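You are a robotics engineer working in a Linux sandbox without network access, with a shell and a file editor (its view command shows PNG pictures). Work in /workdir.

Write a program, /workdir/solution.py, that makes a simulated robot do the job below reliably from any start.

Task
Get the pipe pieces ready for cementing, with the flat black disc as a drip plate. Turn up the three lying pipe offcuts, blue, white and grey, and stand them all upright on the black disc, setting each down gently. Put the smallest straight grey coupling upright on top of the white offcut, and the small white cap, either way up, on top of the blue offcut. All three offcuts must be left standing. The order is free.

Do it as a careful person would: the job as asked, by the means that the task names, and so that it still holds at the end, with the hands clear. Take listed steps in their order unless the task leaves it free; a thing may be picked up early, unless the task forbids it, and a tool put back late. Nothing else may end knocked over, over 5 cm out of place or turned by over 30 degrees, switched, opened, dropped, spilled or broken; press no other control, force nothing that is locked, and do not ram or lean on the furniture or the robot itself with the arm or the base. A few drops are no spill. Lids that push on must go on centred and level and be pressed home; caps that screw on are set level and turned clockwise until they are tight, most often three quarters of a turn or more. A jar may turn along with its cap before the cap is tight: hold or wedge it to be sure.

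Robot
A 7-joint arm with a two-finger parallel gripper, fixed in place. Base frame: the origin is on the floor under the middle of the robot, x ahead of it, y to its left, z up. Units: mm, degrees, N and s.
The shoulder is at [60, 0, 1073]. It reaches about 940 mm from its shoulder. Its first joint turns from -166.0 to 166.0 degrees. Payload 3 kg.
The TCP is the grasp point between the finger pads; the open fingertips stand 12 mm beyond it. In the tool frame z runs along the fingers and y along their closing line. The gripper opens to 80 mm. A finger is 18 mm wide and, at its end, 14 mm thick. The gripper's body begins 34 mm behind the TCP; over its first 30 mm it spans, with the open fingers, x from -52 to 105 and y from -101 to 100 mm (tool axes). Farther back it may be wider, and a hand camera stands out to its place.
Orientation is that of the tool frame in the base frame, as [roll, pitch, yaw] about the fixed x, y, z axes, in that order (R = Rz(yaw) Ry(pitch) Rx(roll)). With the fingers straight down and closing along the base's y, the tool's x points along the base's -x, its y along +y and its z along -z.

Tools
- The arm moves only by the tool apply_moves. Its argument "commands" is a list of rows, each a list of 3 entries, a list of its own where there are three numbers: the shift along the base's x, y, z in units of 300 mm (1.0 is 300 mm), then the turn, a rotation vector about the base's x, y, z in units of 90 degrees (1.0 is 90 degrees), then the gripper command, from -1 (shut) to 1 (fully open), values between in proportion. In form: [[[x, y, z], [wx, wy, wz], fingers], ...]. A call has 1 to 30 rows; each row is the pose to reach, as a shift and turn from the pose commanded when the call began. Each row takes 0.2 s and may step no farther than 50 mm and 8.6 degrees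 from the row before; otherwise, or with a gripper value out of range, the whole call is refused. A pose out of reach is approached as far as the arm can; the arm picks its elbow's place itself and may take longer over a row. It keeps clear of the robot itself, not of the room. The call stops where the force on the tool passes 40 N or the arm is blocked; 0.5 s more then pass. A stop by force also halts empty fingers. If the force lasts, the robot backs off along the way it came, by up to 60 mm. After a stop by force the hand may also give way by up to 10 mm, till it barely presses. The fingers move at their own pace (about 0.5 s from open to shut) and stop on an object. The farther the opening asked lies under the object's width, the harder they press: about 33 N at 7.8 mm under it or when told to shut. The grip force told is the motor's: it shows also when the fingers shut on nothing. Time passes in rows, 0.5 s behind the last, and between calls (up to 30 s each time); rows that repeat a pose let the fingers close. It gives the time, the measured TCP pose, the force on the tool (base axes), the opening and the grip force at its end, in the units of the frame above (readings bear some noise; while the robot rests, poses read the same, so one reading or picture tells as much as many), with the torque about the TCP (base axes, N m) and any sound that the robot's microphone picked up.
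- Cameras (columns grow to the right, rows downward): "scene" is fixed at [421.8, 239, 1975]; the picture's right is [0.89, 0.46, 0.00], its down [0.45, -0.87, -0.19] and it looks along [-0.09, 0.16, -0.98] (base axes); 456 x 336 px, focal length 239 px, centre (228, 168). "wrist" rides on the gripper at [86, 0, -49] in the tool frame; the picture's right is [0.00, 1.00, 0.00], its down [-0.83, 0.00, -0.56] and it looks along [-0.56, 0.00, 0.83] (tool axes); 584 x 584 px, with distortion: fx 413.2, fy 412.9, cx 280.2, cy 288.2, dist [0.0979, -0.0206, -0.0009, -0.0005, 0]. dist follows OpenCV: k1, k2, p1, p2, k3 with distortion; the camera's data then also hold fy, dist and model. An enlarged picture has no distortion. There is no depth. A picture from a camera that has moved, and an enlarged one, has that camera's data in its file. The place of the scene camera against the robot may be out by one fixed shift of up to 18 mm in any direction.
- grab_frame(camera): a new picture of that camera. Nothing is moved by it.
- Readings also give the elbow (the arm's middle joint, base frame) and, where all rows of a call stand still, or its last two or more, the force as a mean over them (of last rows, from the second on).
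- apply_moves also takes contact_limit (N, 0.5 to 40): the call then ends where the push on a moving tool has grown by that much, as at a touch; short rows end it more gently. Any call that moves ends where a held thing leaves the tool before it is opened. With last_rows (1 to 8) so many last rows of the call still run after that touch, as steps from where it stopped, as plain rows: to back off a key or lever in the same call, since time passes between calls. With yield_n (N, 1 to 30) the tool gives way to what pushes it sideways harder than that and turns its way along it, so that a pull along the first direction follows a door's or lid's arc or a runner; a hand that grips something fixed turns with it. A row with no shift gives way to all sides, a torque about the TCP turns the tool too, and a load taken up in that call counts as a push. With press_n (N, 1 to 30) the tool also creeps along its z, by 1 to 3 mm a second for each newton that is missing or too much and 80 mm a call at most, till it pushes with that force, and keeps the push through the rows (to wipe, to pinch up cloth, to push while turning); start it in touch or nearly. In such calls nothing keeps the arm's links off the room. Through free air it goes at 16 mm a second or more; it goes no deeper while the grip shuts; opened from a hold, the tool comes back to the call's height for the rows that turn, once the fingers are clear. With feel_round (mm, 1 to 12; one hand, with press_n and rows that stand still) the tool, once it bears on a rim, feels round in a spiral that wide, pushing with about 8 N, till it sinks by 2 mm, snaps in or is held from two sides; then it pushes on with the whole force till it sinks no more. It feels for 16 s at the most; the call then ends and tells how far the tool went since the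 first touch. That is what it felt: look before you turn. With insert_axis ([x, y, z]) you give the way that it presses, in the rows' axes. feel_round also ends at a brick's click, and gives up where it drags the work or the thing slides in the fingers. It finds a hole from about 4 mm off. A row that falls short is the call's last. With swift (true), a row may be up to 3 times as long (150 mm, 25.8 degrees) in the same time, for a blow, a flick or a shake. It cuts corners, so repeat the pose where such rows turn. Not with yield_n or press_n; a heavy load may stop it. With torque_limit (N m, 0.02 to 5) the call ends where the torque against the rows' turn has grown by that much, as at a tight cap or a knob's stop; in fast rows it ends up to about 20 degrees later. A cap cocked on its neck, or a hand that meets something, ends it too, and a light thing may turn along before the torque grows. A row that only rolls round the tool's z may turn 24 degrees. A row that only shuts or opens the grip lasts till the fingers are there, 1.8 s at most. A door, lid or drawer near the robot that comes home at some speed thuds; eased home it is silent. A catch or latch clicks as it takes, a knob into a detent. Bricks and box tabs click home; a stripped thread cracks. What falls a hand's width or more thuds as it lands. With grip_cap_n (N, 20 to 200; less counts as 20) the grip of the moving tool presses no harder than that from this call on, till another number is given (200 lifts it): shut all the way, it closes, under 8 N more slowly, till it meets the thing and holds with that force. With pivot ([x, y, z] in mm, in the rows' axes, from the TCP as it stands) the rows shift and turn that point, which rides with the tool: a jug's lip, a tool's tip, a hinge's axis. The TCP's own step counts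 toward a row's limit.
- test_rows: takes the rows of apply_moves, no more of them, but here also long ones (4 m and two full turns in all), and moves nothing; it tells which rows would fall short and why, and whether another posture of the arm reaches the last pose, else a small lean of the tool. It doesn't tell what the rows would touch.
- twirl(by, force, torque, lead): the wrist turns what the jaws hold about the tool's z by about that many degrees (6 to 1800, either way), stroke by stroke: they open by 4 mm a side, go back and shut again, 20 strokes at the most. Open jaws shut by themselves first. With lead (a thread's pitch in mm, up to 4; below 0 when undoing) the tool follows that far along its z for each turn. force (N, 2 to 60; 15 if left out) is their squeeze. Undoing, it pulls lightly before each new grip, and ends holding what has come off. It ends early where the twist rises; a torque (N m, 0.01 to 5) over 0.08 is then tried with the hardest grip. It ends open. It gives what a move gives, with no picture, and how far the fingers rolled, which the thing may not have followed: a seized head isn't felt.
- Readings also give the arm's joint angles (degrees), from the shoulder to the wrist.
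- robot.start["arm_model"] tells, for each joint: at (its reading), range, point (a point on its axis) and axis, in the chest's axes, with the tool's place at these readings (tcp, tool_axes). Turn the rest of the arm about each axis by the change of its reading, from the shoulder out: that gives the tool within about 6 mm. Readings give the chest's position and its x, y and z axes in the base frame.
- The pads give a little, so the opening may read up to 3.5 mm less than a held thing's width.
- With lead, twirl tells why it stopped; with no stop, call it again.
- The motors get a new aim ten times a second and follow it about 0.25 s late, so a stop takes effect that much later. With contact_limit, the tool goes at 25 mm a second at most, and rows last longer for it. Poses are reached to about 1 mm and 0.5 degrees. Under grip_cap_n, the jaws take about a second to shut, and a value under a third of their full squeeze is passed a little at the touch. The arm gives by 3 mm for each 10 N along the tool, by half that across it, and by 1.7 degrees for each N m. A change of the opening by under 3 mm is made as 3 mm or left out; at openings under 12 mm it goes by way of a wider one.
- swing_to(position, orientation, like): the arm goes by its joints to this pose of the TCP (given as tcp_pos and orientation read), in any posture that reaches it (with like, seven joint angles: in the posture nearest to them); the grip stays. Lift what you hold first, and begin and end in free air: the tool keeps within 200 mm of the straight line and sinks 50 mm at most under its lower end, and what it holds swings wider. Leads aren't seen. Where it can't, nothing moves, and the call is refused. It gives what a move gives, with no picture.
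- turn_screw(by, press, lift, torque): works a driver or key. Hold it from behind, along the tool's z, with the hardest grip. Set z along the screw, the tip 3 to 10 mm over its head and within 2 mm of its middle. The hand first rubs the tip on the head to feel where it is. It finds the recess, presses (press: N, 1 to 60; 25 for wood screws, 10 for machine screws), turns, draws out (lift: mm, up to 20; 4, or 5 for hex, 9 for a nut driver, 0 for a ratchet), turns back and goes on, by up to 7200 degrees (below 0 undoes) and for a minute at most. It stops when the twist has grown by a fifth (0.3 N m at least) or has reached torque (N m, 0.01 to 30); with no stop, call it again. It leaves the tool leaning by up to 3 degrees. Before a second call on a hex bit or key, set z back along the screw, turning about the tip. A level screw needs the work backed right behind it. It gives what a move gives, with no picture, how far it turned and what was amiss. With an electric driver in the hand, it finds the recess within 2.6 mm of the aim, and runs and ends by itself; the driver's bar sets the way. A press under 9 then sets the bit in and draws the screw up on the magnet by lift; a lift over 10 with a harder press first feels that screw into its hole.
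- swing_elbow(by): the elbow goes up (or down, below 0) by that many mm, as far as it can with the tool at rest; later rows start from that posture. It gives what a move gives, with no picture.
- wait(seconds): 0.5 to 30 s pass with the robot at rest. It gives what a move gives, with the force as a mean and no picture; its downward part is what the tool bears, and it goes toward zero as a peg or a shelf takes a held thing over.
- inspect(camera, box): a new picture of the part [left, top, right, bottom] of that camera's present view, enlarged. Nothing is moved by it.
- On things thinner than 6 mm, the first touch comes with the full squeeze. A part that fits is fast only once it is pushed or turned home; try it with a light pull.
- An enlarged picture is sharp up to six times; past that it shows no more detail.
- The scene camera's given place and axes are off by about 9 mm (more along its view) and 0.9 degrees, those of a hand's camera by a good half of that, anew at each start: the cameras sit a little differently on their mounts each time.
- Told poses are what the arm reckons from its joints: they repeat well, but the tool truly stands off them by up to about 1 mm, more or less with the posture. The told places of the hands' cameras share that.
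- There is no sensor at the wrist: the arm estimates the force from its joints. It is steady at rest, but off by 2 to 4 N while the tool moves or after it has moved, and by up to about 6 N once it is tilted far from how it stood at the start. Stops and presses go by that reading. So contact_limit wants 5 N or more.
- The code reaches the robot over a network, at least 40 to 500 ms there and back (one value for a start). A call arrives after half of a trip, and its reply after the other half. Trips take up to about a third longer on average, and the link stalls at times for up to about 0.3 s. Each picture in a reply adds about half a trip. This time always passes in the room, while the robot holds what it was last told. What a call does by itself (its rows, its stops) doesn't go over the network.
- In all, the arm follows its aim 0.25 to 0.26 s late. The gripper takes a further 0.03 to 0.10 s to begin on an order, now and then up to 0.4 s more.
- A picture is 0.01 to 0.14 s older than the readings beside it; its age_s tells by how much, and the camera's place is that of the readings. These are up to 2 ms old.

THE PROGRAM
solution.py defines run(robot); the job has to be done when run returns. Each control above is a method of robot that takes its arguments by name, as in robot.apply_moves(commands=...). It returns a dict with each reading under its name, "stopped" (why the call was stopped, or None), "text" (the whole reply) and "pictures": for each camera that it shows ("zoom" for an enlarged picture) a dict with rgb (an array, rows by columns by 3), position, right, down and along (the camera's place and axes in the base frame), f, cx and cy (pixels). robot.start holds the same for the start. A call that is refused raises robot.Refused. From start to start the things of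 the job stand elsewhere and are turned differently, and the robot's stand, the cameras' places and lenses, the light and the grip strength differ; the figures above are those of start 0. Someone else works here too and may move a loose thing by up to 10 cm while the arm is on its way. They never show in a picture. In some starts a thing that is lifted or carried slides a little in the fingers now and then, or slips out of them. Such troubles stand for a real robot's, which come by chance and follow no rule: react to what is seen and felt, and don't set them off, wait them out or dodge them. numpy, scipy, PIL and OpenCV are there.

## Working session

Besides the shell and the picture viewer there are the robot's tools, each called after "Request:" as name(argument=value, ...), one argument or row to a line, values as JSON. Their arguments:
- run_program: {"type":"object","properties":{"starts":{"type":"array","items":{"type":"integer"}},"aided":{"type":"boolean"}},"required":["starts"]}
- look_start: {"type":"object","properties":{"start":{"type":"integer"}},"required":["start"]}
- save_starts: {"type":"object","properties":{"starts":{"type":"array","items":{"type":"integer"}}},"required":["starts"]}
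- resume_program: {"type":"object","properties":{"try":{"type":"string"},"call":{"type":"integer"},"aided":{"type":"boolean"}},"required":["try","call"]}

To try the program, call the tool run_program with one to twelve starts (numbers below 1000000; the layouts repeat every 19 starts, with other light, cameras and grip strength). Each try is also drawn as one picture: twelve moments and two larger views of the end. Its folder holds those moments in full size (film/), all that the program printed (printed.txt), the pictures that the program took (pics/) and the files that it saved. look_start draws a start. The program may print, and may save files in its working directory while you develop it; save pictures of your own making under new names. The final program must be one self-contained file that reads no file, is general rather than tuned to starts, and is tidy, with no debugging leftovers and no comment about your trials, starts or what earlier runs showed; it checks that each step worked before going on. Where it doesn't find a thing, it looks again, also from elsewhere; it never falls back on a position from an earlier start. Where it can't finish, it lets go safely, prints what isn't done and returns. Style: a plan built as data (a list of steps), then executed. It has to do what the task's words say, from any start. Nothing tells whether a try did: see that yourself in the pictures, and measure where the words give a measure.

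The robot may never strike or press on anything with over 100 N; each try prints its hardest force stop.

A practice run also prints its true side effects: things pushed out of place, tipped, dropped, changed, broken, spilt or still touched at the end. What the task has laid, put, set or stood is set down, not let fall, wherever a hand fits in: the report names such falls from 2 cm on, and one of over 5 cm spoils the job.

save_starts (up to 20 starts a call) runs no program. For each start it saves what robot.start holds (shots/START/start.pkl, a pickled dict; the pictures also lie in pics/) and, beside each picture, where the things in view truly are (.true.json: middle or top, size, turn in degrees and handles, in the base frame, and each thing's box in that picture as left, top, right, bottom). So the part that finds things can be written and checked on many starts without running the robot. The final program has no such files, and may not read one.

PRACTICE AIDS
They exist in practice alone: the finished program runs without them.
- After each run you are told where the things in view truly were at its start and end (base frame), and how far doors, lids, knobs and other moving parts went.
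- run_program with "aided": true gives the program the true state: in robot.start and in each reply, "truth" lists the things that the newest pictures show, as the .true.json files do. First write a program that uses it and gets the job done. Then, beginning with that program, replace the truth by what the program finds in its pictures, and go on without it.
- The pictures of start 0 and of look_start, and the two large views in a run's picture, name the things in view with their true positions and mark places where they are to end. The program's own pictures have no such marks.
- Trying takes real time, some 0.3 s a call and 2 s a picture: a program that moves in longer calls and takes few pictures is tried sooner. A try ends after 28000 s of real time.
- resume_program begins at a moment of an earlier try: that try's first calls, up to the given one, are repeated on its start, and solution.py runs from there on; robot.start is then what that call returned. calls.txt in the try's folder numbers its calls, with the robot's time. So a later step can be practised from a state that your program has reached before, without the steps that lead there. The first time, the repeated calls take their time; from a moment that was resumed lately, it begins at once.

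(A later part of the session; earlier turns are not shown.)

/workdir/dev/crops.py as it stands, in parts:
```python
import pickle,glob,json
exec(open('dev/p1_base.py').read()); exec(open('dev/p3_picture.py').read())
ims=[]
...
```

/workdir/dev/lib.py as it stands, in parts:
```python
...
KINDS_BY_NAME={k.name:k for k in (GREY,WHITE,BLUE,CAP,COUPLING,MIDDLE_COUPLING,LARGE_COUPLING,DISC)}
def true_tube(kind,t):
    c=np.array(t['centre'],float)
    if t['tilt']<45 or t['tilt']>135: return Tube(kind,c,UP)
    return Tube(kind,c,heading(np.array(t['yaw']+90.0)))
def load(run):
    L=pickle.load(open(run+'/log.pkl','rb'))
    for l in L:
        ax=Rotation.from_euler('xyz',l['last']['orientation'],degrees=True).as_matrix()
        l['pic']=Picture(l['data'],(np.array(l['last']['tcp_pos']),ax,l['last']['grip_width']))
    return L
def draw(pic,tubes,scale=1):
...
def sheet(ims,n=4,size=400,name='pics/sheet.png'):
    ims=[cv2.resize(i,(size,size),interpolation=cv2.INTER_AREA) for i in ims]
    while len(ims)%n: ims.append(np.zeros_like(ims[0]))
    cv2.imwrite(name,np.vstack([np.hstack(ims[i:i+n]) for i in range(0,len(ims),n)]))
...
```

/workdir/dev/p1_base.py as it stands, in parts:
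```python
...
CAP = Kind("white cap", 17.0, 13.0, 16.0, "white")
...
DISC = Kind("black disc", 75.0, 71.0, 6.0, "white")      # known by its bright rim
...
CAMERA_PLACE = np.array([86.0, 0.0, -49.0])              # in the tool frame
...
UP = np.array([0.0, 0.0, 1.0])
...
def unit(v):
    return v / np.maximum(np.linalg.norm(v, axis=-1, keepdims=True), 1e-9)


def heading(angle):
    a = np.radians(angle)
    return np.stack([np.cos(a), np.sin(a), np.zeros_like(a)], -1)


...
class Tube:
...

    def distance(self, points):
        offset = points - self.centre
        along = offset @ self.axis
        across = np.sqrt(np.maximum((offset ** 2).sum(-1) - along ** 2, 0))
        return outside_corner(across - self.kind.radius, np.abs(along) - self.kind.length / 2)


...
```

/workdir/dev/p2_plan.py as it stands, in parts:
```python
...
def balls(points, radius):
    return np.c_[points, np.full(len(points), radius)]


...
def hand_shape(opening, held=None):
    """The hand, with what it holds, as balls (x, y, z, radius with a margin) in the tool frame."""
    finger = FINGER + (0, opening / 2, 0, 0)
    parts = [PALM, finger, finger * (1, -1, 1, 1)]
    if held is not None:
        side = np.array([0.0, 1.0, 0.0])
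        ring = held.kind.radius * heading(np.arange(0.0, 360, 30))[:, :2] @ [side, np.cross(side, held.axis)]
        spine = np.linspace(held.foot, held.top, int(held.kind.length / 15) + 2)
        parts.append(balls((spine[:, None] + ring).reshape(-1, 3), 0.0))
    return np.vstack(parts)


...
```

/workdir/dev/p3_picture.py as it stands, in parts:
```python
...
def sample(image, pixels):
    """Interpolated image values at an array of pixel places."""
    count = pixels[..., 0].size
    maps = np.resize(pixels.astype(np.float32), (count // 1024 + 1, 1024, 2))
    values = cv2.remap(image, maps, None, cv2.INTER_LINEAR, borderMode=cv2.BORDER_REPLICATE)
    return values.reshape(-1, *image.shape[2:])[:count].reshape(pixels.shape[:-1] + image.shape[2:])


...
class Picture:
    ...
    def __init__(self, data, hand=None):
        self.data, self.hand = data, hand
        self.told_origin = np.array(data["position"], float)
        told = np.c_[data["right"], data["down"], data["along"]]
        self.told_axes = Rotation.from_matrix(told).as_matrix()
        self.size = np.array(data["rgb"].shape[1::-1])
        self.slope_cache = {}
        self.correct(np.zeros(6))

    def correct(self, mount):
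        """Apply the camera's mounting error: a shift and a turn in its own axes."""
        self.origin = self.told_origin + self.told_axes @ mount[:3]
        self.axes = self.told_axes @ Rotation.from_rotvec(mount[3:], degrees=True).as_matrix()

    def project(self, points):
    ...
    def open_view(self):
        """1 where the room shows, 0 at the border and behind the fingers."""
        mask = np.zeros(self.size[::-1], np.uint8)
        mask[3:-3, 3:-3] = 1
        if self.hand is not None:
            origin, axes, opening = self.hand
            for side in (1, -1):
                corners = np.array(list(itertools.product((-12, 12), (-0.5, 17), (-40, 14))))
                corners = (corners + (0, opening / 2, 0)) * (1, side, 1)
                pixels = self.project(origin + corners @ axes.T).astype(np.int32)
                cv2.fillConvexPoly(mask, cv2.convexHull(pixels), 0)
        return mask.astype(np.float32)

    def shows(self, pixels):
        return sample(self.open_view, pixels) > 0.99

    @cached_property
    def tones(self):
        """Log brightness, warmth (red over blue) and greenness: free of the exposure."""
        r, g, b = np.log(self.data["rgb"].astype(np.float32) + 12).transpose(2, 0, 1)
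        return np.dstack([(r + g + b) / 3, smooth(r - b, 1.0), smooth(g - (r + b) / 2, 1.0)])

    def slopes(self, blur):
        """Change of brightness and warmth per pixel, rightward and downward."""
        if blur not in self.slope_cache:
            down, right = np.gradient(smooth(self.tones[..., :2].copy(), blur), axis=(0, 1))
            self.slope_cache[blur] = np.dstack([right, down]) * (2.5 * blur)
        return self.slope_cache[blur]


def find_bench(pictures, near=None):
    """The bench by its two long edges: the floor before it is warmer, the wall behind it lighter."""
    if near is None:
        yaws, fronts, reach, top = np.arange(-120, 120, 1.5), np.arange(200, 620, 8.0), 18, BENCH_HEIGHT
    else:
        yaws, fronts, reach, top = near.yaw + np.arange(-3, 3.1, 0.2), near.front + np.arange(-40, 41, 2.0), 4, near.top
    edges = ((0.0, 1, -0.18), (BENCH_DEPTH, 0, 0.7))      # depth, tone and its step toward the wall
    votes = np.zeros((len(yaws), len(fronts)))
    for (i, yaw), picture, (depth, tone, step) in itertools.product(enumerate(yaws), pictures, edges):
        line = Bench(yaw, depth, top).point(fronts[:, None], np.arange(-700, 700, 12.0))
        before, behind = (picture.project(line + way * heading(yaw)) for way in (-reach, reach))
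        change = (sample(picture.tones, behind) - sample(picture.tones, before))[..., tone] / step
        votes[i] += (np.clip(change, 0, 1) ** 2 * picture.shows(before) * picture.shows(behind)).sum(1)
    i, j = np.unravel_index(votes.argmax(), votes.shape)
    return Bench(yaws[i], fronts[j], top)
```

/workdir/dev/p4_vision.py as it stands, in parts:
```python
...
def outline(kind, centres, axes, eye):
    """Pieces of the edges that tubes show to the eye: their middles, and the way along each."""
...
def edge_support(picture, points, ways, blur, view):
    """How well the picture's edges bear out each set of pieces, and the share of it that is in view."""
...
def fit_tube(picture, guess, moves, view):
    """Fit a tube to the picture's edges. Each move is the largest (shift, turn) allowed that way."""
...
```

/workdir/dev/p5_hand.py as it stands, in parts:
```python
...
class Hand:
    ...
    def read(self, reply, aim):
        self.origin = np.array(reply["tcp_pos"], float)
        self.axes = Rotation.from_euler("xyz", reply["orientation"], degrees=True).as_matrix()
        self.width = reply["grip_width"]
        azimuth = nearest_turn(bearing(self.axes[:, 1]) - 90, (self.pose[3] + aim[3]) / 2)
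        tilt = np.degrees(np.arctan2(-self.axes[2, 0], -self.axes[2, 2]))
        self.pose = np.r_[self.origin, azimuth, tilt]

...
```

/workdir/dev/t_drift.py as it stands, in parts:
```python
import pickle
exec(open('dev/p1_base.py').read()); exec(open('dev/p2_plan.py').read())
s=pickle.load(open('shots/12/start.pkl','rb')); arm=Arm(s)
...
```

View /workdir/pics/sheet.png

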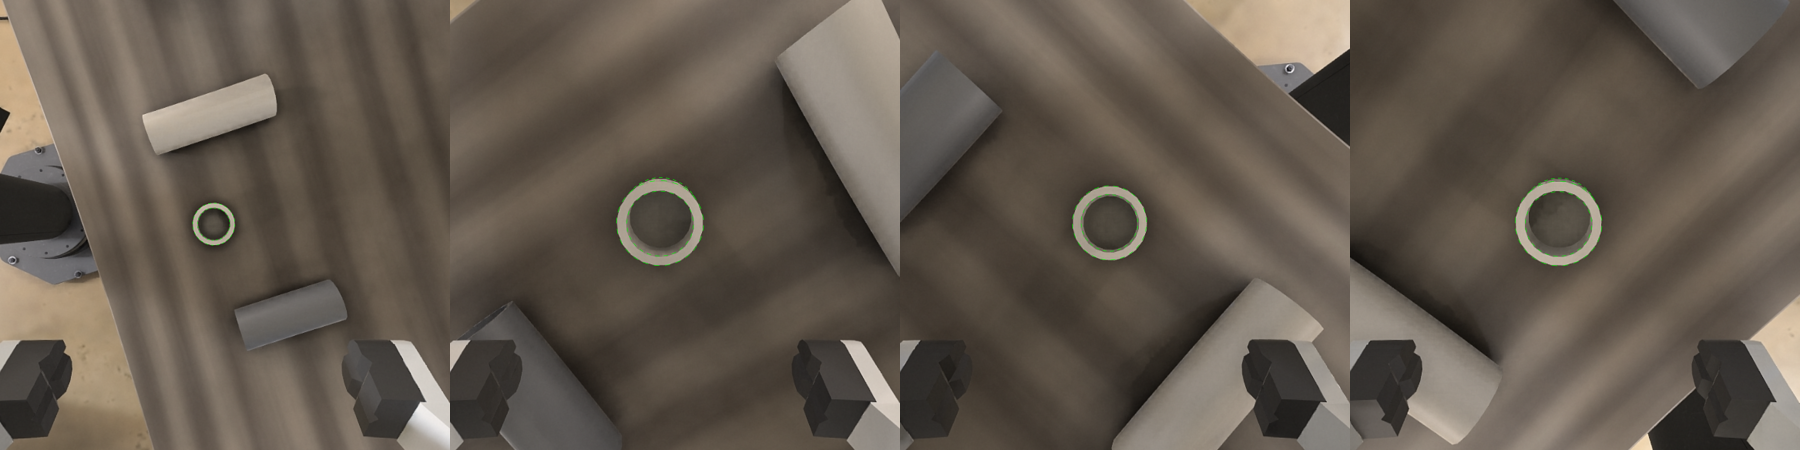

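```bash
cd /workdir; cat >> dev/p4_vision.py <<'EOF'


def solve_mount(sightings):
    """The camera's mounting error and a thing's middle, from (picture, middle in camera axes) pairs."""
    def errors(x):
        rows = [x[:3] / 8, x[3:6] / 0.5]
        for picture, seen in sightings:
            picture.correct(x[:6])
            ray, off = unit(seen), (x[6:] - picture.origin) @ picture.axes - seen
            rows += [np.cross(ray, off) / 0.3, [ray @ off / (0.006 * seen[2])]]
        return np.concatenate(rows)

    picture, seen = sightings[0]
    fit = least_squares(errors, np.r_[np.zeros(6), picture.origin + picture.axes @ seen])
    return fit.x[:6], fit.x[6:], np.abs(errors(fit.x)[6:]).max()
EOF
cat > dev/t_cal.py <<'EOF'
exec(open('dev/lib.py').read())
Z=np.zeros(3)
for run in sys.argv[1:]:
    L=load(run); print(run); S=[]
    for l in L:
        if l['tag']!='calib': continue
        p=l['pic']; t=true_tube(CAP,l['truth'][CAP.name])
        f,s,sh=fit_tube(p,t,[(16*a,Z) for a in np.eye(3)],p.open_view)
        S.append((p,(f.centre-p.origin)@p.axes))
    m,c,e=solve_mount(S); print('  told cam',m,c-t.centre,round(e,2))
    rel=[p.hand[1].T@p.told_axes for p,_ in S]; print('     rel',[Rotation.from_matrix(r@rel[0].T).as_rotvec(degrees=True) for r in rel[1:]], [p.told_origin-p.hand[0]-p.hand[1]@CAMERA_PLACE for p,_ in S])
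    for p,_ in S:
        p.told_origin=p.hand[0]+p.hand[1]@CAMERA_PLACE
    m,c,e=solve_mount(S); print('  told tcp pos',m,c-t.centre,round(e,2))
    for p,_ in S:
        p.told_axes=p.hand[1]@rel[0]
    m,c,e=solve_mount(S); print('  told tcp all',m,c-t.centre,round(e,2))
EOF
python dev/t_cal.py runs/009_start12 runs/010_start?
```

```text
runs/009_start12
  told cam [ 1.07 -3.26 -0.73  0.17  0.3  -0.01] [-1.56 -1.12  3.96] 0.66
     rel [array([-0.01, -0.07,  0.01]), array([-0.05,  0.01,  0.03]), array([-0.07, -0.07, -0.  ])] [array([-0.91, -0.36,  0.29]), array([-0.88, -0.36,  0.04]), array([-1.18, -0.26,  0.64]), array([-1.03, -0.46,  0.54])]
  told tcp pos [ 1.16 -3.19 -0.68  0.19  0.32 -0.01] [-0.47 -0.72  3.52] 0.93
  told tcp all [ 1.41 -3.   -0.58  0.25  0.29 -0.01] [-0.37 -0.61  3.43] 0.7
runs/010_start0
  told cam [-5.34  1.35 10.94  0.02  0.08  0.  ] [-0.34  0.18  0.81] 0.5
     rel [array([ 0.02, -0.01,  0.  ]), array([ 0.05, -0.04,  0.13]), array([0.06, 0.05, 0.09])] [array([-0.16, -0.63,  0.44]), array([-0.08, -0.87,  0.21]), array([-0.02, -0.77, -0.04]), array([ 0.03, -0.73,  0.34])]
  told tcp pos [-5.39  1.5  10.86  0.08  0.07 -0.01] [-0.29  0.95  0.68] 0.32
  told tcp all [-5.52  1.5  10.6   0.08  0.07  0.  ] [-0.43  0.89  0.94] 0.35
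runs/010_start1
  told cam [-2.77  0.75 -8.42 -0.07 -0.1  -0.  ] [ 0.41 -0.53  1.8 ] 1.05
     rel [array([-0.09, -0.03,  0.05]), array([ 0.05, -0.03,  0.05]), array([ 0.04, -0.02,  0.08])] [array([ 0.94, -0.67,  0.06]), array([ 0.77, -0.5 ,  0.25]), array([ 0.69, -0.63,  0.16]), array([ 0.56, -0.66,  0.01])]
  told tcp pos [-2.76  0.58 -8.1  -0.13 -0.08 -0.01] [-0.35  0.09  1.36] 0.88
  told tcp all [-2.67  0.16 -7.45 -0.23 -0.13 -0.01] [-0.41 -0.06  0.67] 0.87
runs/010_start2
  told cam [-6.12 -2.86  8.09  0.07  0.   -0.01] [ 0.22 -0.45  0.63] 0.4
     rel [array([-0.11, -0.09, -0.06]), array([-0.05, -0.27, -0.07]), array([ 0.03, -0.27,  0.03])] [array([ 0.36, -0.83,  0.31]), array([ 0.01, -0.93, -0.11]), array([ 0.33, -0.84, -0.04]), array([ 0.2 , -0.64, -0.15])]
  told tcp pos [-6.62 -2.72  8.39  0.11  0.15 -0.  ] [0.09 0.34 0.42] 0.59
  told tcp all [-6.74 -2.24  7.74  0.13  0.2   0.  ] [ 0.02 -0.04  1.06] 0.58
runs/010_start3
  told cam [ 2.66 -0.55  5.5   0.08 -0.11 -0.  ] [-0.31  0.79  0.29] 1.29
     rel [array([ 0.11, -0.1 , -0.01]), array([ 0.14, -0.12, -0.02]), array([ 0.19, -0.01, -0.02])] [array([-0.35,  0.45, -0.01]), array([-0.44,  0.76,  0.14]), array([-0.41,  0.55, -0.36]), array([-0.78,  0.46,  0.04])]
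  told tcp pos [ 2.77 -0.74  6.55  0.01 -0.13  0.  ] [ 0.18  0.23 -0.73] 0.94
  told tcp all [ 2.41 -0.34  6.06  0.09 -0.08  0.  ] [ 0.08  0.13 -0.23] 0.95
```

```bash
cd /workdir; python - <<'EOF'
p='dev/p3_picture.py'; s=open(p).read()
s=s.replace("""        self.told_origin = np.array(data["position"], float)
""","""        self.told_origin = np.array(data["position"]) if hand is None else hand[0] + hand[1] @ CAMERA_PLACE
""")
s=s.replace("""        return mask.astype(np.float32)
""","""        return mask.astype(np.float32)

    def view_past(self, tubes):
        \"\"\"The open view without what these tubes hide.\"\"\"
        mask = self.open_view.copy()
        for tube in tubes:
            points = tube.skin(1.0)
            if ((points - self.origin) @ self.axes[:, 2]).min() > 15:
                cv2.fillConvexPoly(mask, cv2.convexHull(self.project(points).astype(np.int32)), 0)
        return mask
""")
open(p,'w').write(s)
p='dev/p1_base.py'; s=open(p).read()
s=s.replace("""    def distance(self, points):
        offset = points - self.centre
        along = offset @ self.axis""","""    def skin(self, margin=0.0):
        \"\"\"Points all over the outer wall.\"\"\"
        side = unit(np.cross(self.axis, np.eye(3)[np.abs(self.axis).argmin()]))
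        ring = heading(np.arange(0.0, 360, 30))[:, :2] @ [side, np.cross(side, self.axis)]
        spine = np.linspace(self.foot, self.top, int(self.kind.length / 15) + 2)
        return (spine[:, None] + (self.kind.radius + margin) * ring).reshape(-1, 3)

    def distance(self, points):
        offset = points - self.centre
        along = offset @ self.axis""")
open(p,'w').write(s)
p='dev/p2_plan.py'; s=open(p).read()
a=s.index("        side = np.array([0.0, 1.0, 0.0])"); b=s.index("    return np.vstack(parts)")
s=s[:a]+"        parts.append(balls(held.skin(), 0.0))\n"+s[b:]
open(p,'w').write(s)
p='dev/p4_vision.py'; s=open(p).read()
s=s.replace('''def solve_mount(sightings):''','''def solve_mount(sightings, height):''').replace("rows = [x[:3] / 8, x[3:6] / 0.5]","rows = [x[:3] / 8, x[3:6] / 0.5, (x[8:] - height) / 2]").replace("errors(fit.x)[6:]","errors(fit.x)[7:]")
open(p,'w').write(s)
EOF
cat >> dev/lib.py <<'EOF'
Z=np.zeros(3)
def calibrated(run):
    L=load(run); S=[]
    for l in L:
        if l['tag']!='calib': continue
        p=l['pic']; t=true_tube(CAP,l['truth'][CAP.name])
        f,s,sh=fit_tube(p,t,[(16*a,Z) for a in np.eye(3)],p.open_view)
        S.append((p,(f.centre-p.origin)@p.axes))
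    m,c,e=solve_mount(S,868.)
    for l in L: l['pic'].correct(m)
    return L
def truths(l): return {k:true_tube(k,l['truth'][n]) for n,k in KINDS_BY_NAME.items() if n in l['truth']}
EOF
cat > dev/t_col.py <<'EOF'
exec(open('dev/lib.py').read())
import collections
for run in sys.argv[1:]:
    L=calibrated(run); print(run); R=collections.defaultdict(list)
    bw=np.median([np.median(l['pic'].tones[100:400,100:484],(0,1)) for l in L if l['tag']=='calib'],0); print(' bench',bw)
    for l in L:
        p=l['pic']; T=truths(l)
        for k,t in T.items():
            if l['held'] and l['held'][0]==k.name: continue
            if np.linalg.norm(t.centre-p.origin)>520 or (t.centre-p.origin)@p.axes[:,2]<60: continue
            view=p.view_past([o for o in T.values() if o is not t and o.kind!=DISC and (k==DISC or np.linalg.norm(o.centre-p.origin)<np.linalg.norm(t.centre-p.origin))])
            s,sh=edge_support(p,*outline(k,t.centre[None],t.axis[None],p.origin),1.0,view)
            if sh[0]<0.6: continue
            mv=[(4*heading(0.),Z),(4*heading(90.),Z)]+([] if t.upright else [(Z,3*UP)])
            f,s,sh=fit_tube(p,t,mv,view)
            if t.upright: pts=f.top+(k.radius+k.bore)/2*heading(np.arange(0,360,15.))
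            else: pts=np.linspace(f.foot,f.top,12)[1:-1]+unit(p.origin-f.centre)*k.radius*.9
            px=p.project(pts); c=np.median(sample(p.tones,px)[sample(view,px)>.5],0)
            look=np.degrees(np.arccos(unit(p.origin-t.top)[2]))
            R[k.name,t.upright,look>60].append(np.r_[s,np.linalg.norm(f.centre-t.centre),c[0]-np.median(p.tones[:400,:,0]),c[1:]-bw[1:]])
    for k,v in sorted(R.items()):
        v=np.array(v); print('  ',k,len(v),'min',np.nanmin(v,0),'med',np.nanmedian(v,0),'max',np.nanmax(v,0))
EOF
python dev/t_col.py runs/009_start12 runs/010_start[012] 2>&1 | grep -v Warn
```

```text
runs/009_start12
 bench [4.5  0.19 0.01]
   ('black disc', np.True_, np.False_) 6 min [ 0.47  0.81 -0.9  -0.13 -0.01] med [ 0.57  3.05 -0.43 -0.11 -0.01] max [ 0.6   4.8   0.58 -0.09  0.  ]
   ('black disc', np.True_, np.True_) 3 min [ 0.37  2.01  0.14 -0.12 -0.01] med [ 0.39  2.08  0.48 -0.12 -0.01] max [ 0.43  3.09  0.49 -0.1   0.  ]
   ('blue offcut', np.False_, np.False_) 3 min [ 0.76  0.17  0.03 -1.29  0.15] med [ 0.81  0.31  0.09 -1.27  0.16] max [ 0.81  1.25  0.15 -1.25  0.17]
   ('blue offcut', np.True_, np.False_) 1 min [ 0.68  2.55  0.33 -1.18  0.13] med [ 0.68  2.55  0.33 -1.18  0.13] max [ 0.68  2.55  0.33 -1.18  0.13]
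   ('blue offcut', np.True_, np.True_) 3 min [ 0.63  0.86 -0.24 -0.66 -0.01] med [ 0.66  1.43  0.78 -0.27 -0.01] max [ 0.68  1.69  0.82 -0.22  0.01]
   ('grey offcut', np.False_, np.False_) 7 min [ 0.57  0.33 -0.09 -0.19 -0.01] med [ 0.69  0.71 -0.03 -0.18 -0.01] max [ 0.72  2.68  0.35 -0.15 -0.  ]
   ('grey offcut', np.True_, np.False_) 1 min [ 0.71  1.08  0.23 -0.19 -0.01] med [ 0.71  1.08  0.23 -0.19 -0.01] max [ 0.71  1.08  0.23 -0.19 -0.01]
   ('grey offcut', np.True_, np.True_) 8 min [ 0.52  0.66 -0.22 -0.18 -0.01] med [ 0.56  2.22  0.21 -0.16 -0.01] max [ 0.64  2.74  0.99 -0.13 -0.01]
   ('large coupling', np.True_, np.False_) 3 min [ 0.67  0.76  0.24 -0.2  -0.01] med [ 0.69  1.06  0.42 -0.18 -0.01] max [ 0.7   2.05  0.62 -0.17 -0.01]
   ('middle coupling', np.True_, np.False_) 4 min [ 0.62  0.75 -0.04 -0.17 -0.01] med [ 0.67  1.22  0.31 -0.16 -0.  ] max [ 0.67  1.72  0.59 -0.15  0.  ]
   ('middle coupling', np.True_, np.True_) 1 min [ 0.55  0.73  0.38 -0.16 -0.  ] med [ 0.55  0.73  0.38 -0.16 -0.  ] max [ 0.55  0.73  0.38 -0.16 -0.  ]
   ('smallest coupling', np.False_, np.False_) 2 min [ 0.55  0.35 -0.26 -0.23 -0.01] med [ 0.56  0.54 -0.21 -0.23 -0.01] max [ 0.57  0.73 -0.17 -0.23 -0.01]
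   ('smallest coupling', np.True_, np.False_) 5 min [ 0.52  0.29 -0.06 -0.21 -0.01] med [ 0.66  0.88  0.25 -0.16 -0.  ] max [ 0.78  1.49  0.7  -0.13  0.  ]
   ('smallest coupling', np.True_, np.True_) 1 min [ 0.68  3.24 -0.59 -0.17 -0.01] med [ 0.68  3.24 -0.59 -0.17 -0.01] max [ 0.68  3.24 -0.59 -0.17 -0.01]
   ('white cap', np.True_, np.False_) 13 min [ 0.38  0.12 -0.09 -0.1  -0.  ] med [ 0.82  0.35  0.82 -0.1   0.  ] max [ 0.83  2.74  0.92 -0.09  0.  ]
   ('white offcut', np.False_, np.False_) 6 min [ 0.68  0.14  0.41 -0.09  0.  ] med [ 0.76  1.41  0.59 -0.07  0.01] max [ 0.81  3.19  0.98 -0.06  0.01]
   ('white offcut', np.True_, np.True_) 6 min [ 0.42  1.12  0.22 -0.13 -0.01] med [ 0.43  1.74  0.52 -0.11 -0.  ] max [ 0.48  2.96  0.61 -0.06  0.  ]
runs/010_start0
 bench [ 4.66  0.15 -0.01]
   ('black disc', np.True_, np.False_) 7 min [ 0.46  0.72 -0.87 -0.14 -0.02] med [ 0.55  1.8  -0.68 -0.09 -0.01] max [ 0.62  4.91  0.51 -0.07  0.  ]
   ('black disc', np.True_, np.True_) 1 min [ 0.31  1.92  0.24 -0.09 -0.  ] med [ 0.31  1.92  0.24 -0.09 -0.  ] max [ 0.31  1.92  0.24 -0.09 -0.  ]
   ('blue offcut', np.False_, np.False_) 3 min [ 0.78  1.23  0.19 -1.29  0.15] med [ 0.82  1.31  0.27 -1.28  0.17] max [ 0.83  1.39  0.3  -1.24  0.17]
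   ('blue offcut', np.False_, np.True_) 1 min [ 0.72  1.55  0.16 -1.07  0.09] med [ 0.72  1.55  0.16 -1.07  0.09] max [ 0.72  1.55  0.16 -1.07  0.09]
   ('blue offcut', np.True_, np.False_) 4 min [ 0.54  2.84  0.1  -1.2   0.1 ] med [ 0.57  3.4   0.17 -1.12  0.11] max [ 0.74  3.57  0.33 -1.11  0.14]
   ('grey offcut', np.False_, np.False_) 5 min [ 0.64  0.33 -0.04 -0.14 -0.  ] med [ 0.69  0.71  0.02 -0.13 -0.  ] max [ 0.75  1.16  0.29 -0.13 -0.  ]
   ('grey offcut', np.True_, np.False_) 10 min [ 0.5   0.75  0.03 -0.18 -0.01] med [ 0.58  1.25  0.11 -0.17 -0.01] max [ 0.71  1.75  0.28 -0.14 -0.  ]
   ('grey offcut', np.True_, np.True_) 3 min [ 0.56  2.1  -0.01 -0.12 -0.01] med [ 0.56  2.53  0.09 -0.08  0.  ] max [ 0.58  2.76  0.4  -0.08  0.  ]
   ('large coupling', np.True_, np.False_) 3 min [ 0.68  0.3   0.23 -0.19 -0.01] med [ 0.69  0.88  0.54 -0.17 -0.01] max [ 0.77  0.95  0.68 -0.16 -0.  ]
   ('middle coupling', np.True_, np.False_) 3 min [ 0.64  0.21  0.04 -0.16 -0.  ] med [ 0.68  0.63  0.47 -0.15  0.  ] max [ 0.7   1.24  0.65 -0.14  0.  ]
   ('smallest coupling', np.True_, np.False_) 8 min [ 0.55  0.35 -0.16 -0.26 -0.02] med [ 0.63  0.7   0.04 -0.19 -0.01] max [ 0.77  1.29  0.69 -0.13  0.  ]
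   ('white cap', np.True_, np.False_) 11 min [ 0.64  0.65  0.53 -0.11 -0.  ] med [ 0.76  0.99  0.66 -0.1   0.  ] max [ 0.84  1.38  0.82 -0.04  0.01]
   ('white offcut', np.False_, np.False_) 3 min [ 0.7   0.23  0.38 -0.04  0.01] med [ 0.82  1.    0.51 -0.04  0.01] max [ 0.82  1.21  0.74 -0.03  0.01]
   ('white offcut', np.True_, np.False_) 5 min [ 0.54  0.78  0.49 -0.1  -0.  ] med [ 0.67  0.86  0.86 -0.1   0.  ] max [ 0.7   1.1   0.87 -0.09  0.  ]
   ('white offcut', np.True_, np.True_) 1 min [ 0.52  0.99  0.13 -0.02  0.01] med [ 0.52  0.99  0.13 -0.02  0.01] max [ 0.52  0.99  0.13 -0.02  0.01]
runs/010_start1
 bench [4.34 0.16 0.01]
   ('black disc', np.True_, np.False_) 10 min [ 0.45  0.51 -0.75 -0.16 -0.02] med [ 0.54  1.64 -0.37 -0.14 -0.01] max [ 0.59  4.67  0.82 -0.11 -0.  ]
   ('blue offcut', np.False_, np.False_) 4 min [ 0.77  0.13  0.06 -1.27  0.14] med [ 0.81  0.6   0.16 -1.27  0.15] max [ 0.81  1.6   0.39 -1.25  0.16]
   ('blue offcut', np.True_, np.False_) 3 min [ 0.62  1.14  0.21 -1.19  0.1 ] med [ 0.63  1.29  0.25 -1.16  0.11] max [ 0.74  1.75  0.29 -1.13  0.13]
   ('blue offcut', np.True_, np.True_) 1 min [ 0.68  0.92 -0.15 -0.79  0.03] med [ 0.68  0.92 -0.15 -0.79  0.03] max [ 0.68  0.92 -0.15 -0.79  0.03]
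   ('grey offcut', np.False_, np.False_) 5 min [ 0.52  0.76 -0.07 -0.16 -0.01] med [ 0.65  1.31  0.07 -0.15 -0.01] max [ 0.72  2.26  0.3  -0.15 -0.  ]
   ('grey offcut', np.True_, np.False_) 7 min [ 0.53  0.36  0.12 -0.19 -0.01] med [ 0.63  1.5   0.29 -0.18 -0.01] max [ 0.73  2.08  0.31 -0.13 -0.01]
   ('grey offcut', np.True_, np.True_) 7 min [ 0.56  1.79 -0.12 -0.15 -0.01] med [ 0.64  2.6  -0.   -0.12 -0.01] max [ 0.71  3.05  0.28 -0.11 -0.  ]
   ('large coupling', np.True_, np.False_) 4 min [ 0.62  0.2   0.33 -0.22 -0.01] med [ 0.68  0.64  0.55 -0.18 -0.01] max [ 0.74  1.53  0.88 -0.17 -0.01]
   ('middle coupling', np.True_, np.False_) 4 min [ 0.59  0.47  0.16 -0.18 -0.01] med [ 0.67  0.84  0.38 -0.15 -0.  ] max [ 0.71  1.08  0.63 -0.14 -0.  ]
   ('smallest coupling', np.True_, np.False_) 8 min [ 0.55  0.36 -0.11 -0.23 -0.02] med [ 0.58  1.18  0.02 -0.2  -0.01] max [ 0.78  1.71  0.65 -0.14 -0.  ]
   ('white cap', np.True_, np.False_) 13 min [ 0.68  0.13  0.55 -0.11 -0.  ] med [ 0.75  0.53  0.66 -0.08  0.  ] max [ 0.83  1.01  0.88 -0.06  0.01]
   ('white offcut', np.False_, np.False_) 6 min [ 0.6   0.61  0.62 -0.11 -0.  ] med [ 0.71  0.71  0.69 -0.08  0.  ] max [ 0.81  0.81  0.82 -0.07  0.01]
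   ('white offcut', np.True_, np.False_) 3 min [ 0.51  1.7  -0.13 -0.13 -0.  ] med [ 0.53  1.91  0.6  -0.11 -0.  ] max [ 0.65  2.71  0.78 -0.09 -0.  ]
   ('white offcut', np.True_, np.True_) 3 min [ 0.37  1.32  0.22 -0.11 -0.01] med [ 0.4   2.36  0.53 -0.11 -0.01] max [ 0.44  2.64  0.55 -0.05  0.  ]
runs/010_start2
 bench [4.33 0.28 0.01]
   ('black disc', np.True_, np.False_) 6 min [ 0.44  0.53 -0.79 -0.15 -0.02] med [ 0.56  2.89 -0.23 -0.13 -0.01] max [ 0.6   5.42  0.56 -0.08 -0.  ]
   ('black disc', np.True_, np.True_) 1 min [ 0.3   2.38  0.23 -0.1  -0.  ] med [ 0.3   2.38  0.23 -0.1  -0.  ] max [ 0.3   2.38  0.23 -0.1  -0.  ]
   ('blue offcut', np.False_, np.False_) 4 min [ 0.77  0.45 -0.01 -1.3   0.14] med [ 0.81  0.74  0.11 -1.29  0.14] max [ 0.82  1.53  0.26 -1.25  0.15]
   ('blue offcut', np.True_, np.False_) 1 min [ 0.69  2.31 -0.02 -1.18  0.13] med [ 0.69  2.31 -0.02 -1.18  0.13] max [ 0.69  2.31 -0.02 -1.18  0.13]
   ('blue offcut', np.True_, np.True_) 1 min [ 0.6   2.17 -0.35 -0.74  0.03] med [ 0.6   2.17 -0.35 -0.74  0.03] max [ 0.6   2.17 -0.35 -0.74  0.03]
   ('grey offcut', np.False_, np.False_) 11 min [ 0.56  0.35 -0.04 -0.2  -0.02] med [ 0.66  0.52  0.09 -0.19 -0.01] max [ 0.74  1.36  0.35 -0.17 -0.01]
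   ('grey offcut', np.True_, np.False_) 4 min [ 0.49  0.46 -0.42 -0.2  -0.02] med [ 0.57  0.75  0.14 -0.19 -0.01] max [ 0.65  0.91  0.21 -0.17 -0.01]
   ('grey offcut', np.True_, np.True_) 6 min [ 0.44  0.78 -0.16 -0.15 -0.01] med [ 0.52  1.39  0.29 -0.13 -0.01] max [ 0.59  3.3   0.41 -0.11 -0.  ]
   ('large coupling', np.True_, np.False_) 3 min [ 0.66  0.16  0.33 -0.19 -0.01] med [ 0.68  1.34  0.36 -0.19 -0.01] max [ 0.7   1.76  0.58 -0.19 -0.01]
   ('middle coupling', np.True_, np.False_) 3 min [ 0.57  1.    0.11 -0.17 -0.01] med [ 0.66  1.05  0.38 -0.16 -0.01] max [ 0.76  1.23  0.61 -0.15  0.  ]
   ('smallest coupling', np.True_, np.False_) 4 min [ 0.63  0.28  0.11 -0.18 -0.01] med [ 0.7   0.53  0.25 -0.16 -0.  ] max [ 0.7   0.91  0.65 -0.13  0.  ]
   ('white cap', np.True_, np.False_) 14 min [ 0.63  0.21  0.04 -0.1  -0.  ] med [ 0.73  0.49  0.51 -0.08  0.  ] max [ 0.83  1.02  0.71 -0.05  0.01]
   ('white offcut', np.False_, np.False_) 6 min [ 0.65  0.32  0.29 -0.09 -0.  ] med [ 0.72  0.5   0.54 -0.07  0.01] max [ 0.82  1.62  1.13 -0.06  0.01]
   ('white offcut', np.True_, np.False_) 4 min [ 0.6   0.86  0.29 -0.11 -0.  ] med [ 0.65  2.07  0.71 -0.1  -0.  ] max [ 0.67  2.47  0.77 -0.1   0.  ]
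   ('white offcut', np.True_, np.True_) 3 min [ 0.38  1.13  0.2  -0.15 -0.01] med [ 0.42  1.51  0.43 -0.14 -0.01] max [ 0.45  2.16  0.49 -0.06  0.01]
```

```bash
cd /workdir; cat > dev/t_ov.py <<'EOF'
exec(open('dev/lib.py').read())
L=calibrated(sys.argv[1]); ims=[]
for i in sys.argv[2:]:
    l=L[int(i)]; p=l['pic']
    ims.append(draw(p,[t for t in truths(l).values() if (t.centre-p.origin)@p.axes[:,2]>40],2))
sheet(ims,2,900)
EOF
python - <<'EOF'
import pickle
L=pickle.load(open('/workdir/runs/010_start1/log.pkl','rb'))
print([(i,l['tag']) for i,l in enumerate(L)])
EOF
python dev/t_ov.py runs/010_start1 1 13 29 -1
```

```text
[(0, 'survey'), (1, 'survey'), (2, 'survey'), (3, 'survey'), (4, 'calib'), (5, 'calib'), (6, 'calib'), (7, 'calib'), (8, 'look grey offcut'), (9, 'pick grey offcut'), (10, 'place grey offcut'), (11, 'place grey offcut'), (12, 'place grey offcut'), (13, 'place grey offcut'), (14, 'look white offcut'), (15, 'pick white offcut'), (16, 'place white offcut'), (17, 'place white offcut'), (18, 'place white offcut'), (19, 'place white offcut'), (20, 'look blue offcut'), (21, 'pick blue offcut'), (22, 'place blue offcut'), (23, 'place blue offcut'), (24, 'place blue offcut'), (25, 'place blue offcut'), (26, 'look smallest coupling'), (27, 'pick smallest coupling'), (28, 'place smallest coupling'), (29, 'place smallest coupling'), (30, 'place smallest coupling'), (31, 'place smallest coupling'), (32, 'look white cap'), (33, 'pick white cap'), (34, 'look white cap'), (35, 'pick white cap'), (36, 'place white cap'), (37, 'place white cap'), (38, 'place white cap'), (39, 'place white cap'), (40, 'final')]
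```

View /workdir/pics/sheet.png

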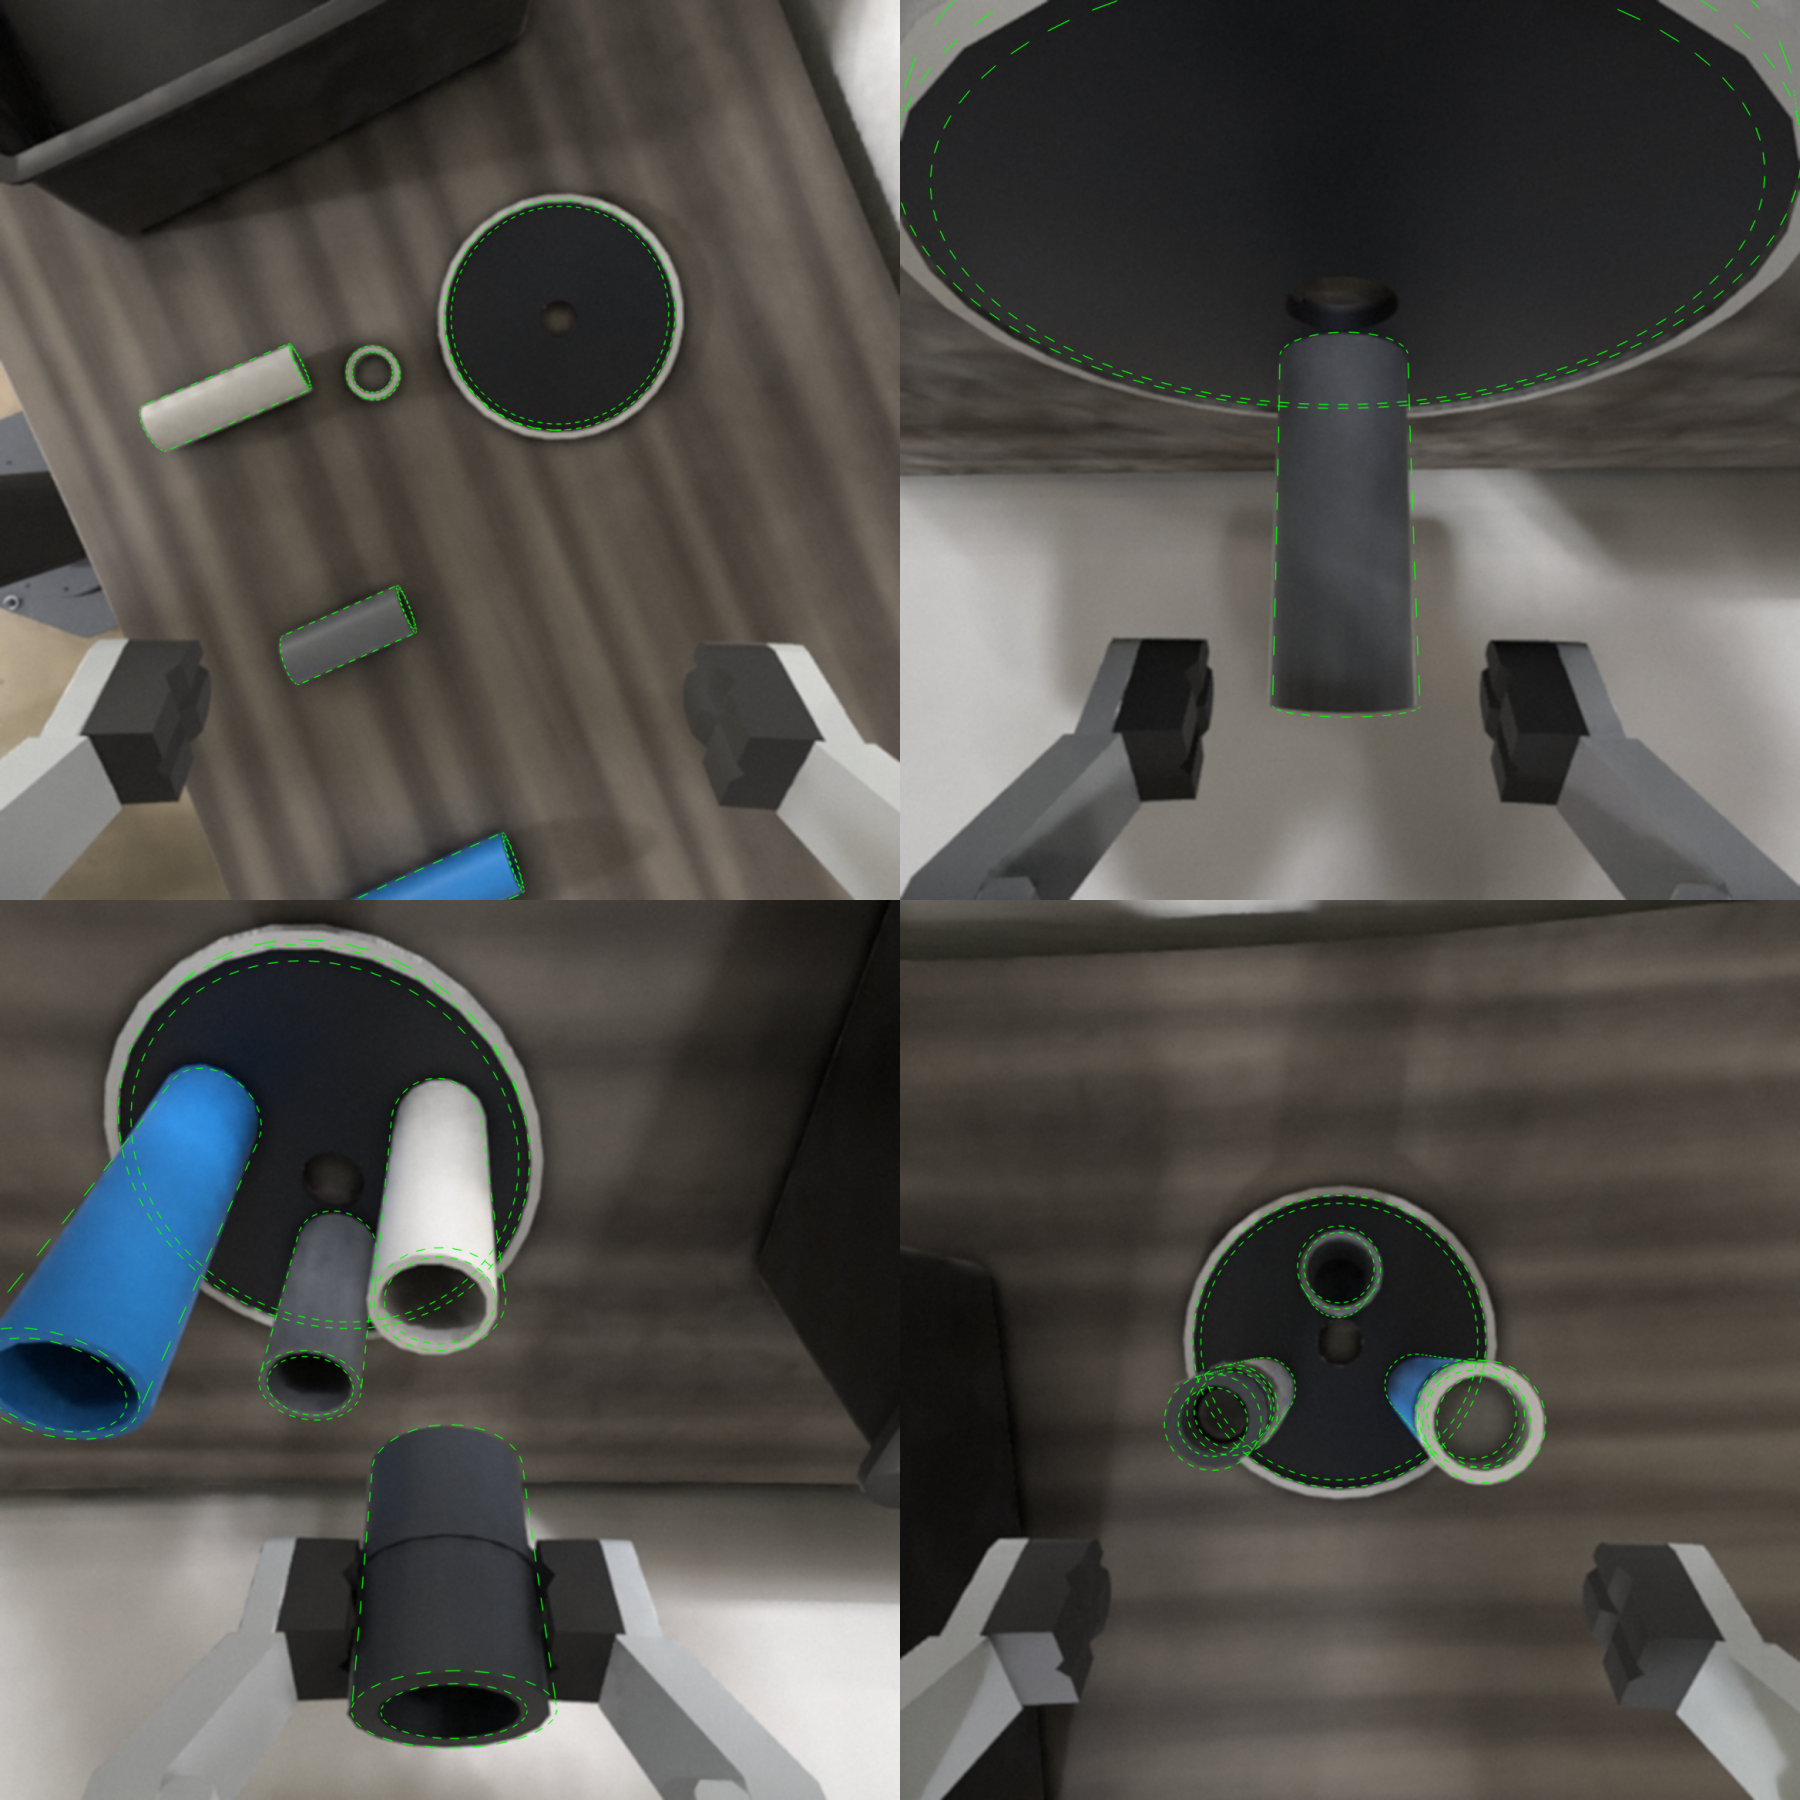

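```bash
cd /workdir; sed -i 's/smooth(r - b, 1.0), smooth(g - (r + b) \/ 2, 1.0)\])/3 * smooth(r - b, 1.0)])/; s/"""Log brightness, warmth (red over blue) and greenness: free of the exposure."""/"""Log brightness and warmth (red over blue), whose steps do not depend on the exposure."""/; s/self.tones\[..., :2\].copy()/self.tones/; s/(0.0, 1, -0.18)/(0.0, 1, -0.54)/' dev/p3_picture.py
cat > dev/t_dim.py <<'EOF'
exec(open('dev/lib.py').read())
from scipy.optimize import minimize
data={k:[] for k in KINDS_BY_NAME.values()}
for run in sys.argv[1:]:
    for l in calibrated(run):
        p=l['pic']; T=truths(l)
        for k,t in T.items():
            if l['held'] and l['held'][0]==k.name: continue
            if np.linalg.norm(t.centre-p.origin)>330 or (t.centre-p.origin)@p.axes[:,2]<60: continue
            view=p.view_past([o for o in T.values() if o is not t and o.kind!=DISC and (k==DISC or np.linalg.norm(o.centre-p.origin)<np.linalg.norm(t.centre-p.origin))])
            s,sh=edge_support(p,*outline(k,t.centre[None],t.axis[None],p.origin),1.0,view)
            if sh[0]>0.6: data[k].append((p,t,view))
off=np.array([(a,b,0) for a in np.arange(-1.5,1.6,.5) for b in np.arange(-1.5,1.6,.5)])
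for k,D in data.items():
    D=D[::max(1,len(D)//16)]
    def f(x,blur):
        kk=replace(k,radius=x[0],bore=x[1],length=x[2]); r=[]
        for p,t,view in D:
            c=t.centre+off+(UP*(x[2]-k.length)/2 if t.upright else 0)
            r.append(edge_support(p,*outline(kk,c,np.tile(t.axis,(len(c),1)),p.origin),blur,view)[0].max())
        return -np.mean(r)
    x0=np.array([k.radius,k.bore,k.length]) if k!=DISC else np.array([79.5,75,6.5])
    r=minimize(f,x0,args=(1.0,),method='Nelder-Mead',options=dict(initial_simplex=x0+np.vstack([Z,0.6*np.eye(3)]),xatol=.03,fatol=1e-3))
    print(k.name,len(D),x0,-round(f(x0,1.0),3),'->',r.x,-round(r.fun,3))
EOF
python dev/t_dim.py runs/010_start[0123]
```

```text
grey offcut 16 [16.  13.5 80. ] 0.644 -> [15.93 13.41 79.17] 0.651
white offcut 21 [ 16.   13.5 100. ] 0.621 -> [15.93 13.3  99.69] 0.628
blue offcut 24 [ 16.   13.5 130. ] 0.786 -> [ 15.72  13.32 130.15] 0.789
white cap 16 [17. 13. 16.] 0.737 -> [17.16 13.35 14.29] 0.75
smallest coupling 17 [14. 10. 39.] 0.661 -> [13.81  9.79 38.9 ] 0.67
middle coupling 9 [16.5 12.5 46. ] 0.674 -> [16.43 12.31 45.82] 0.682
large coupling 5 [20. 16. 56.] 0.677 -> [19.97 15.7  55.91] 0.688
black disc 26 [79.5 75.   6.5] 0.753 -> [79.29 74.85  7.82] 0.778
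```

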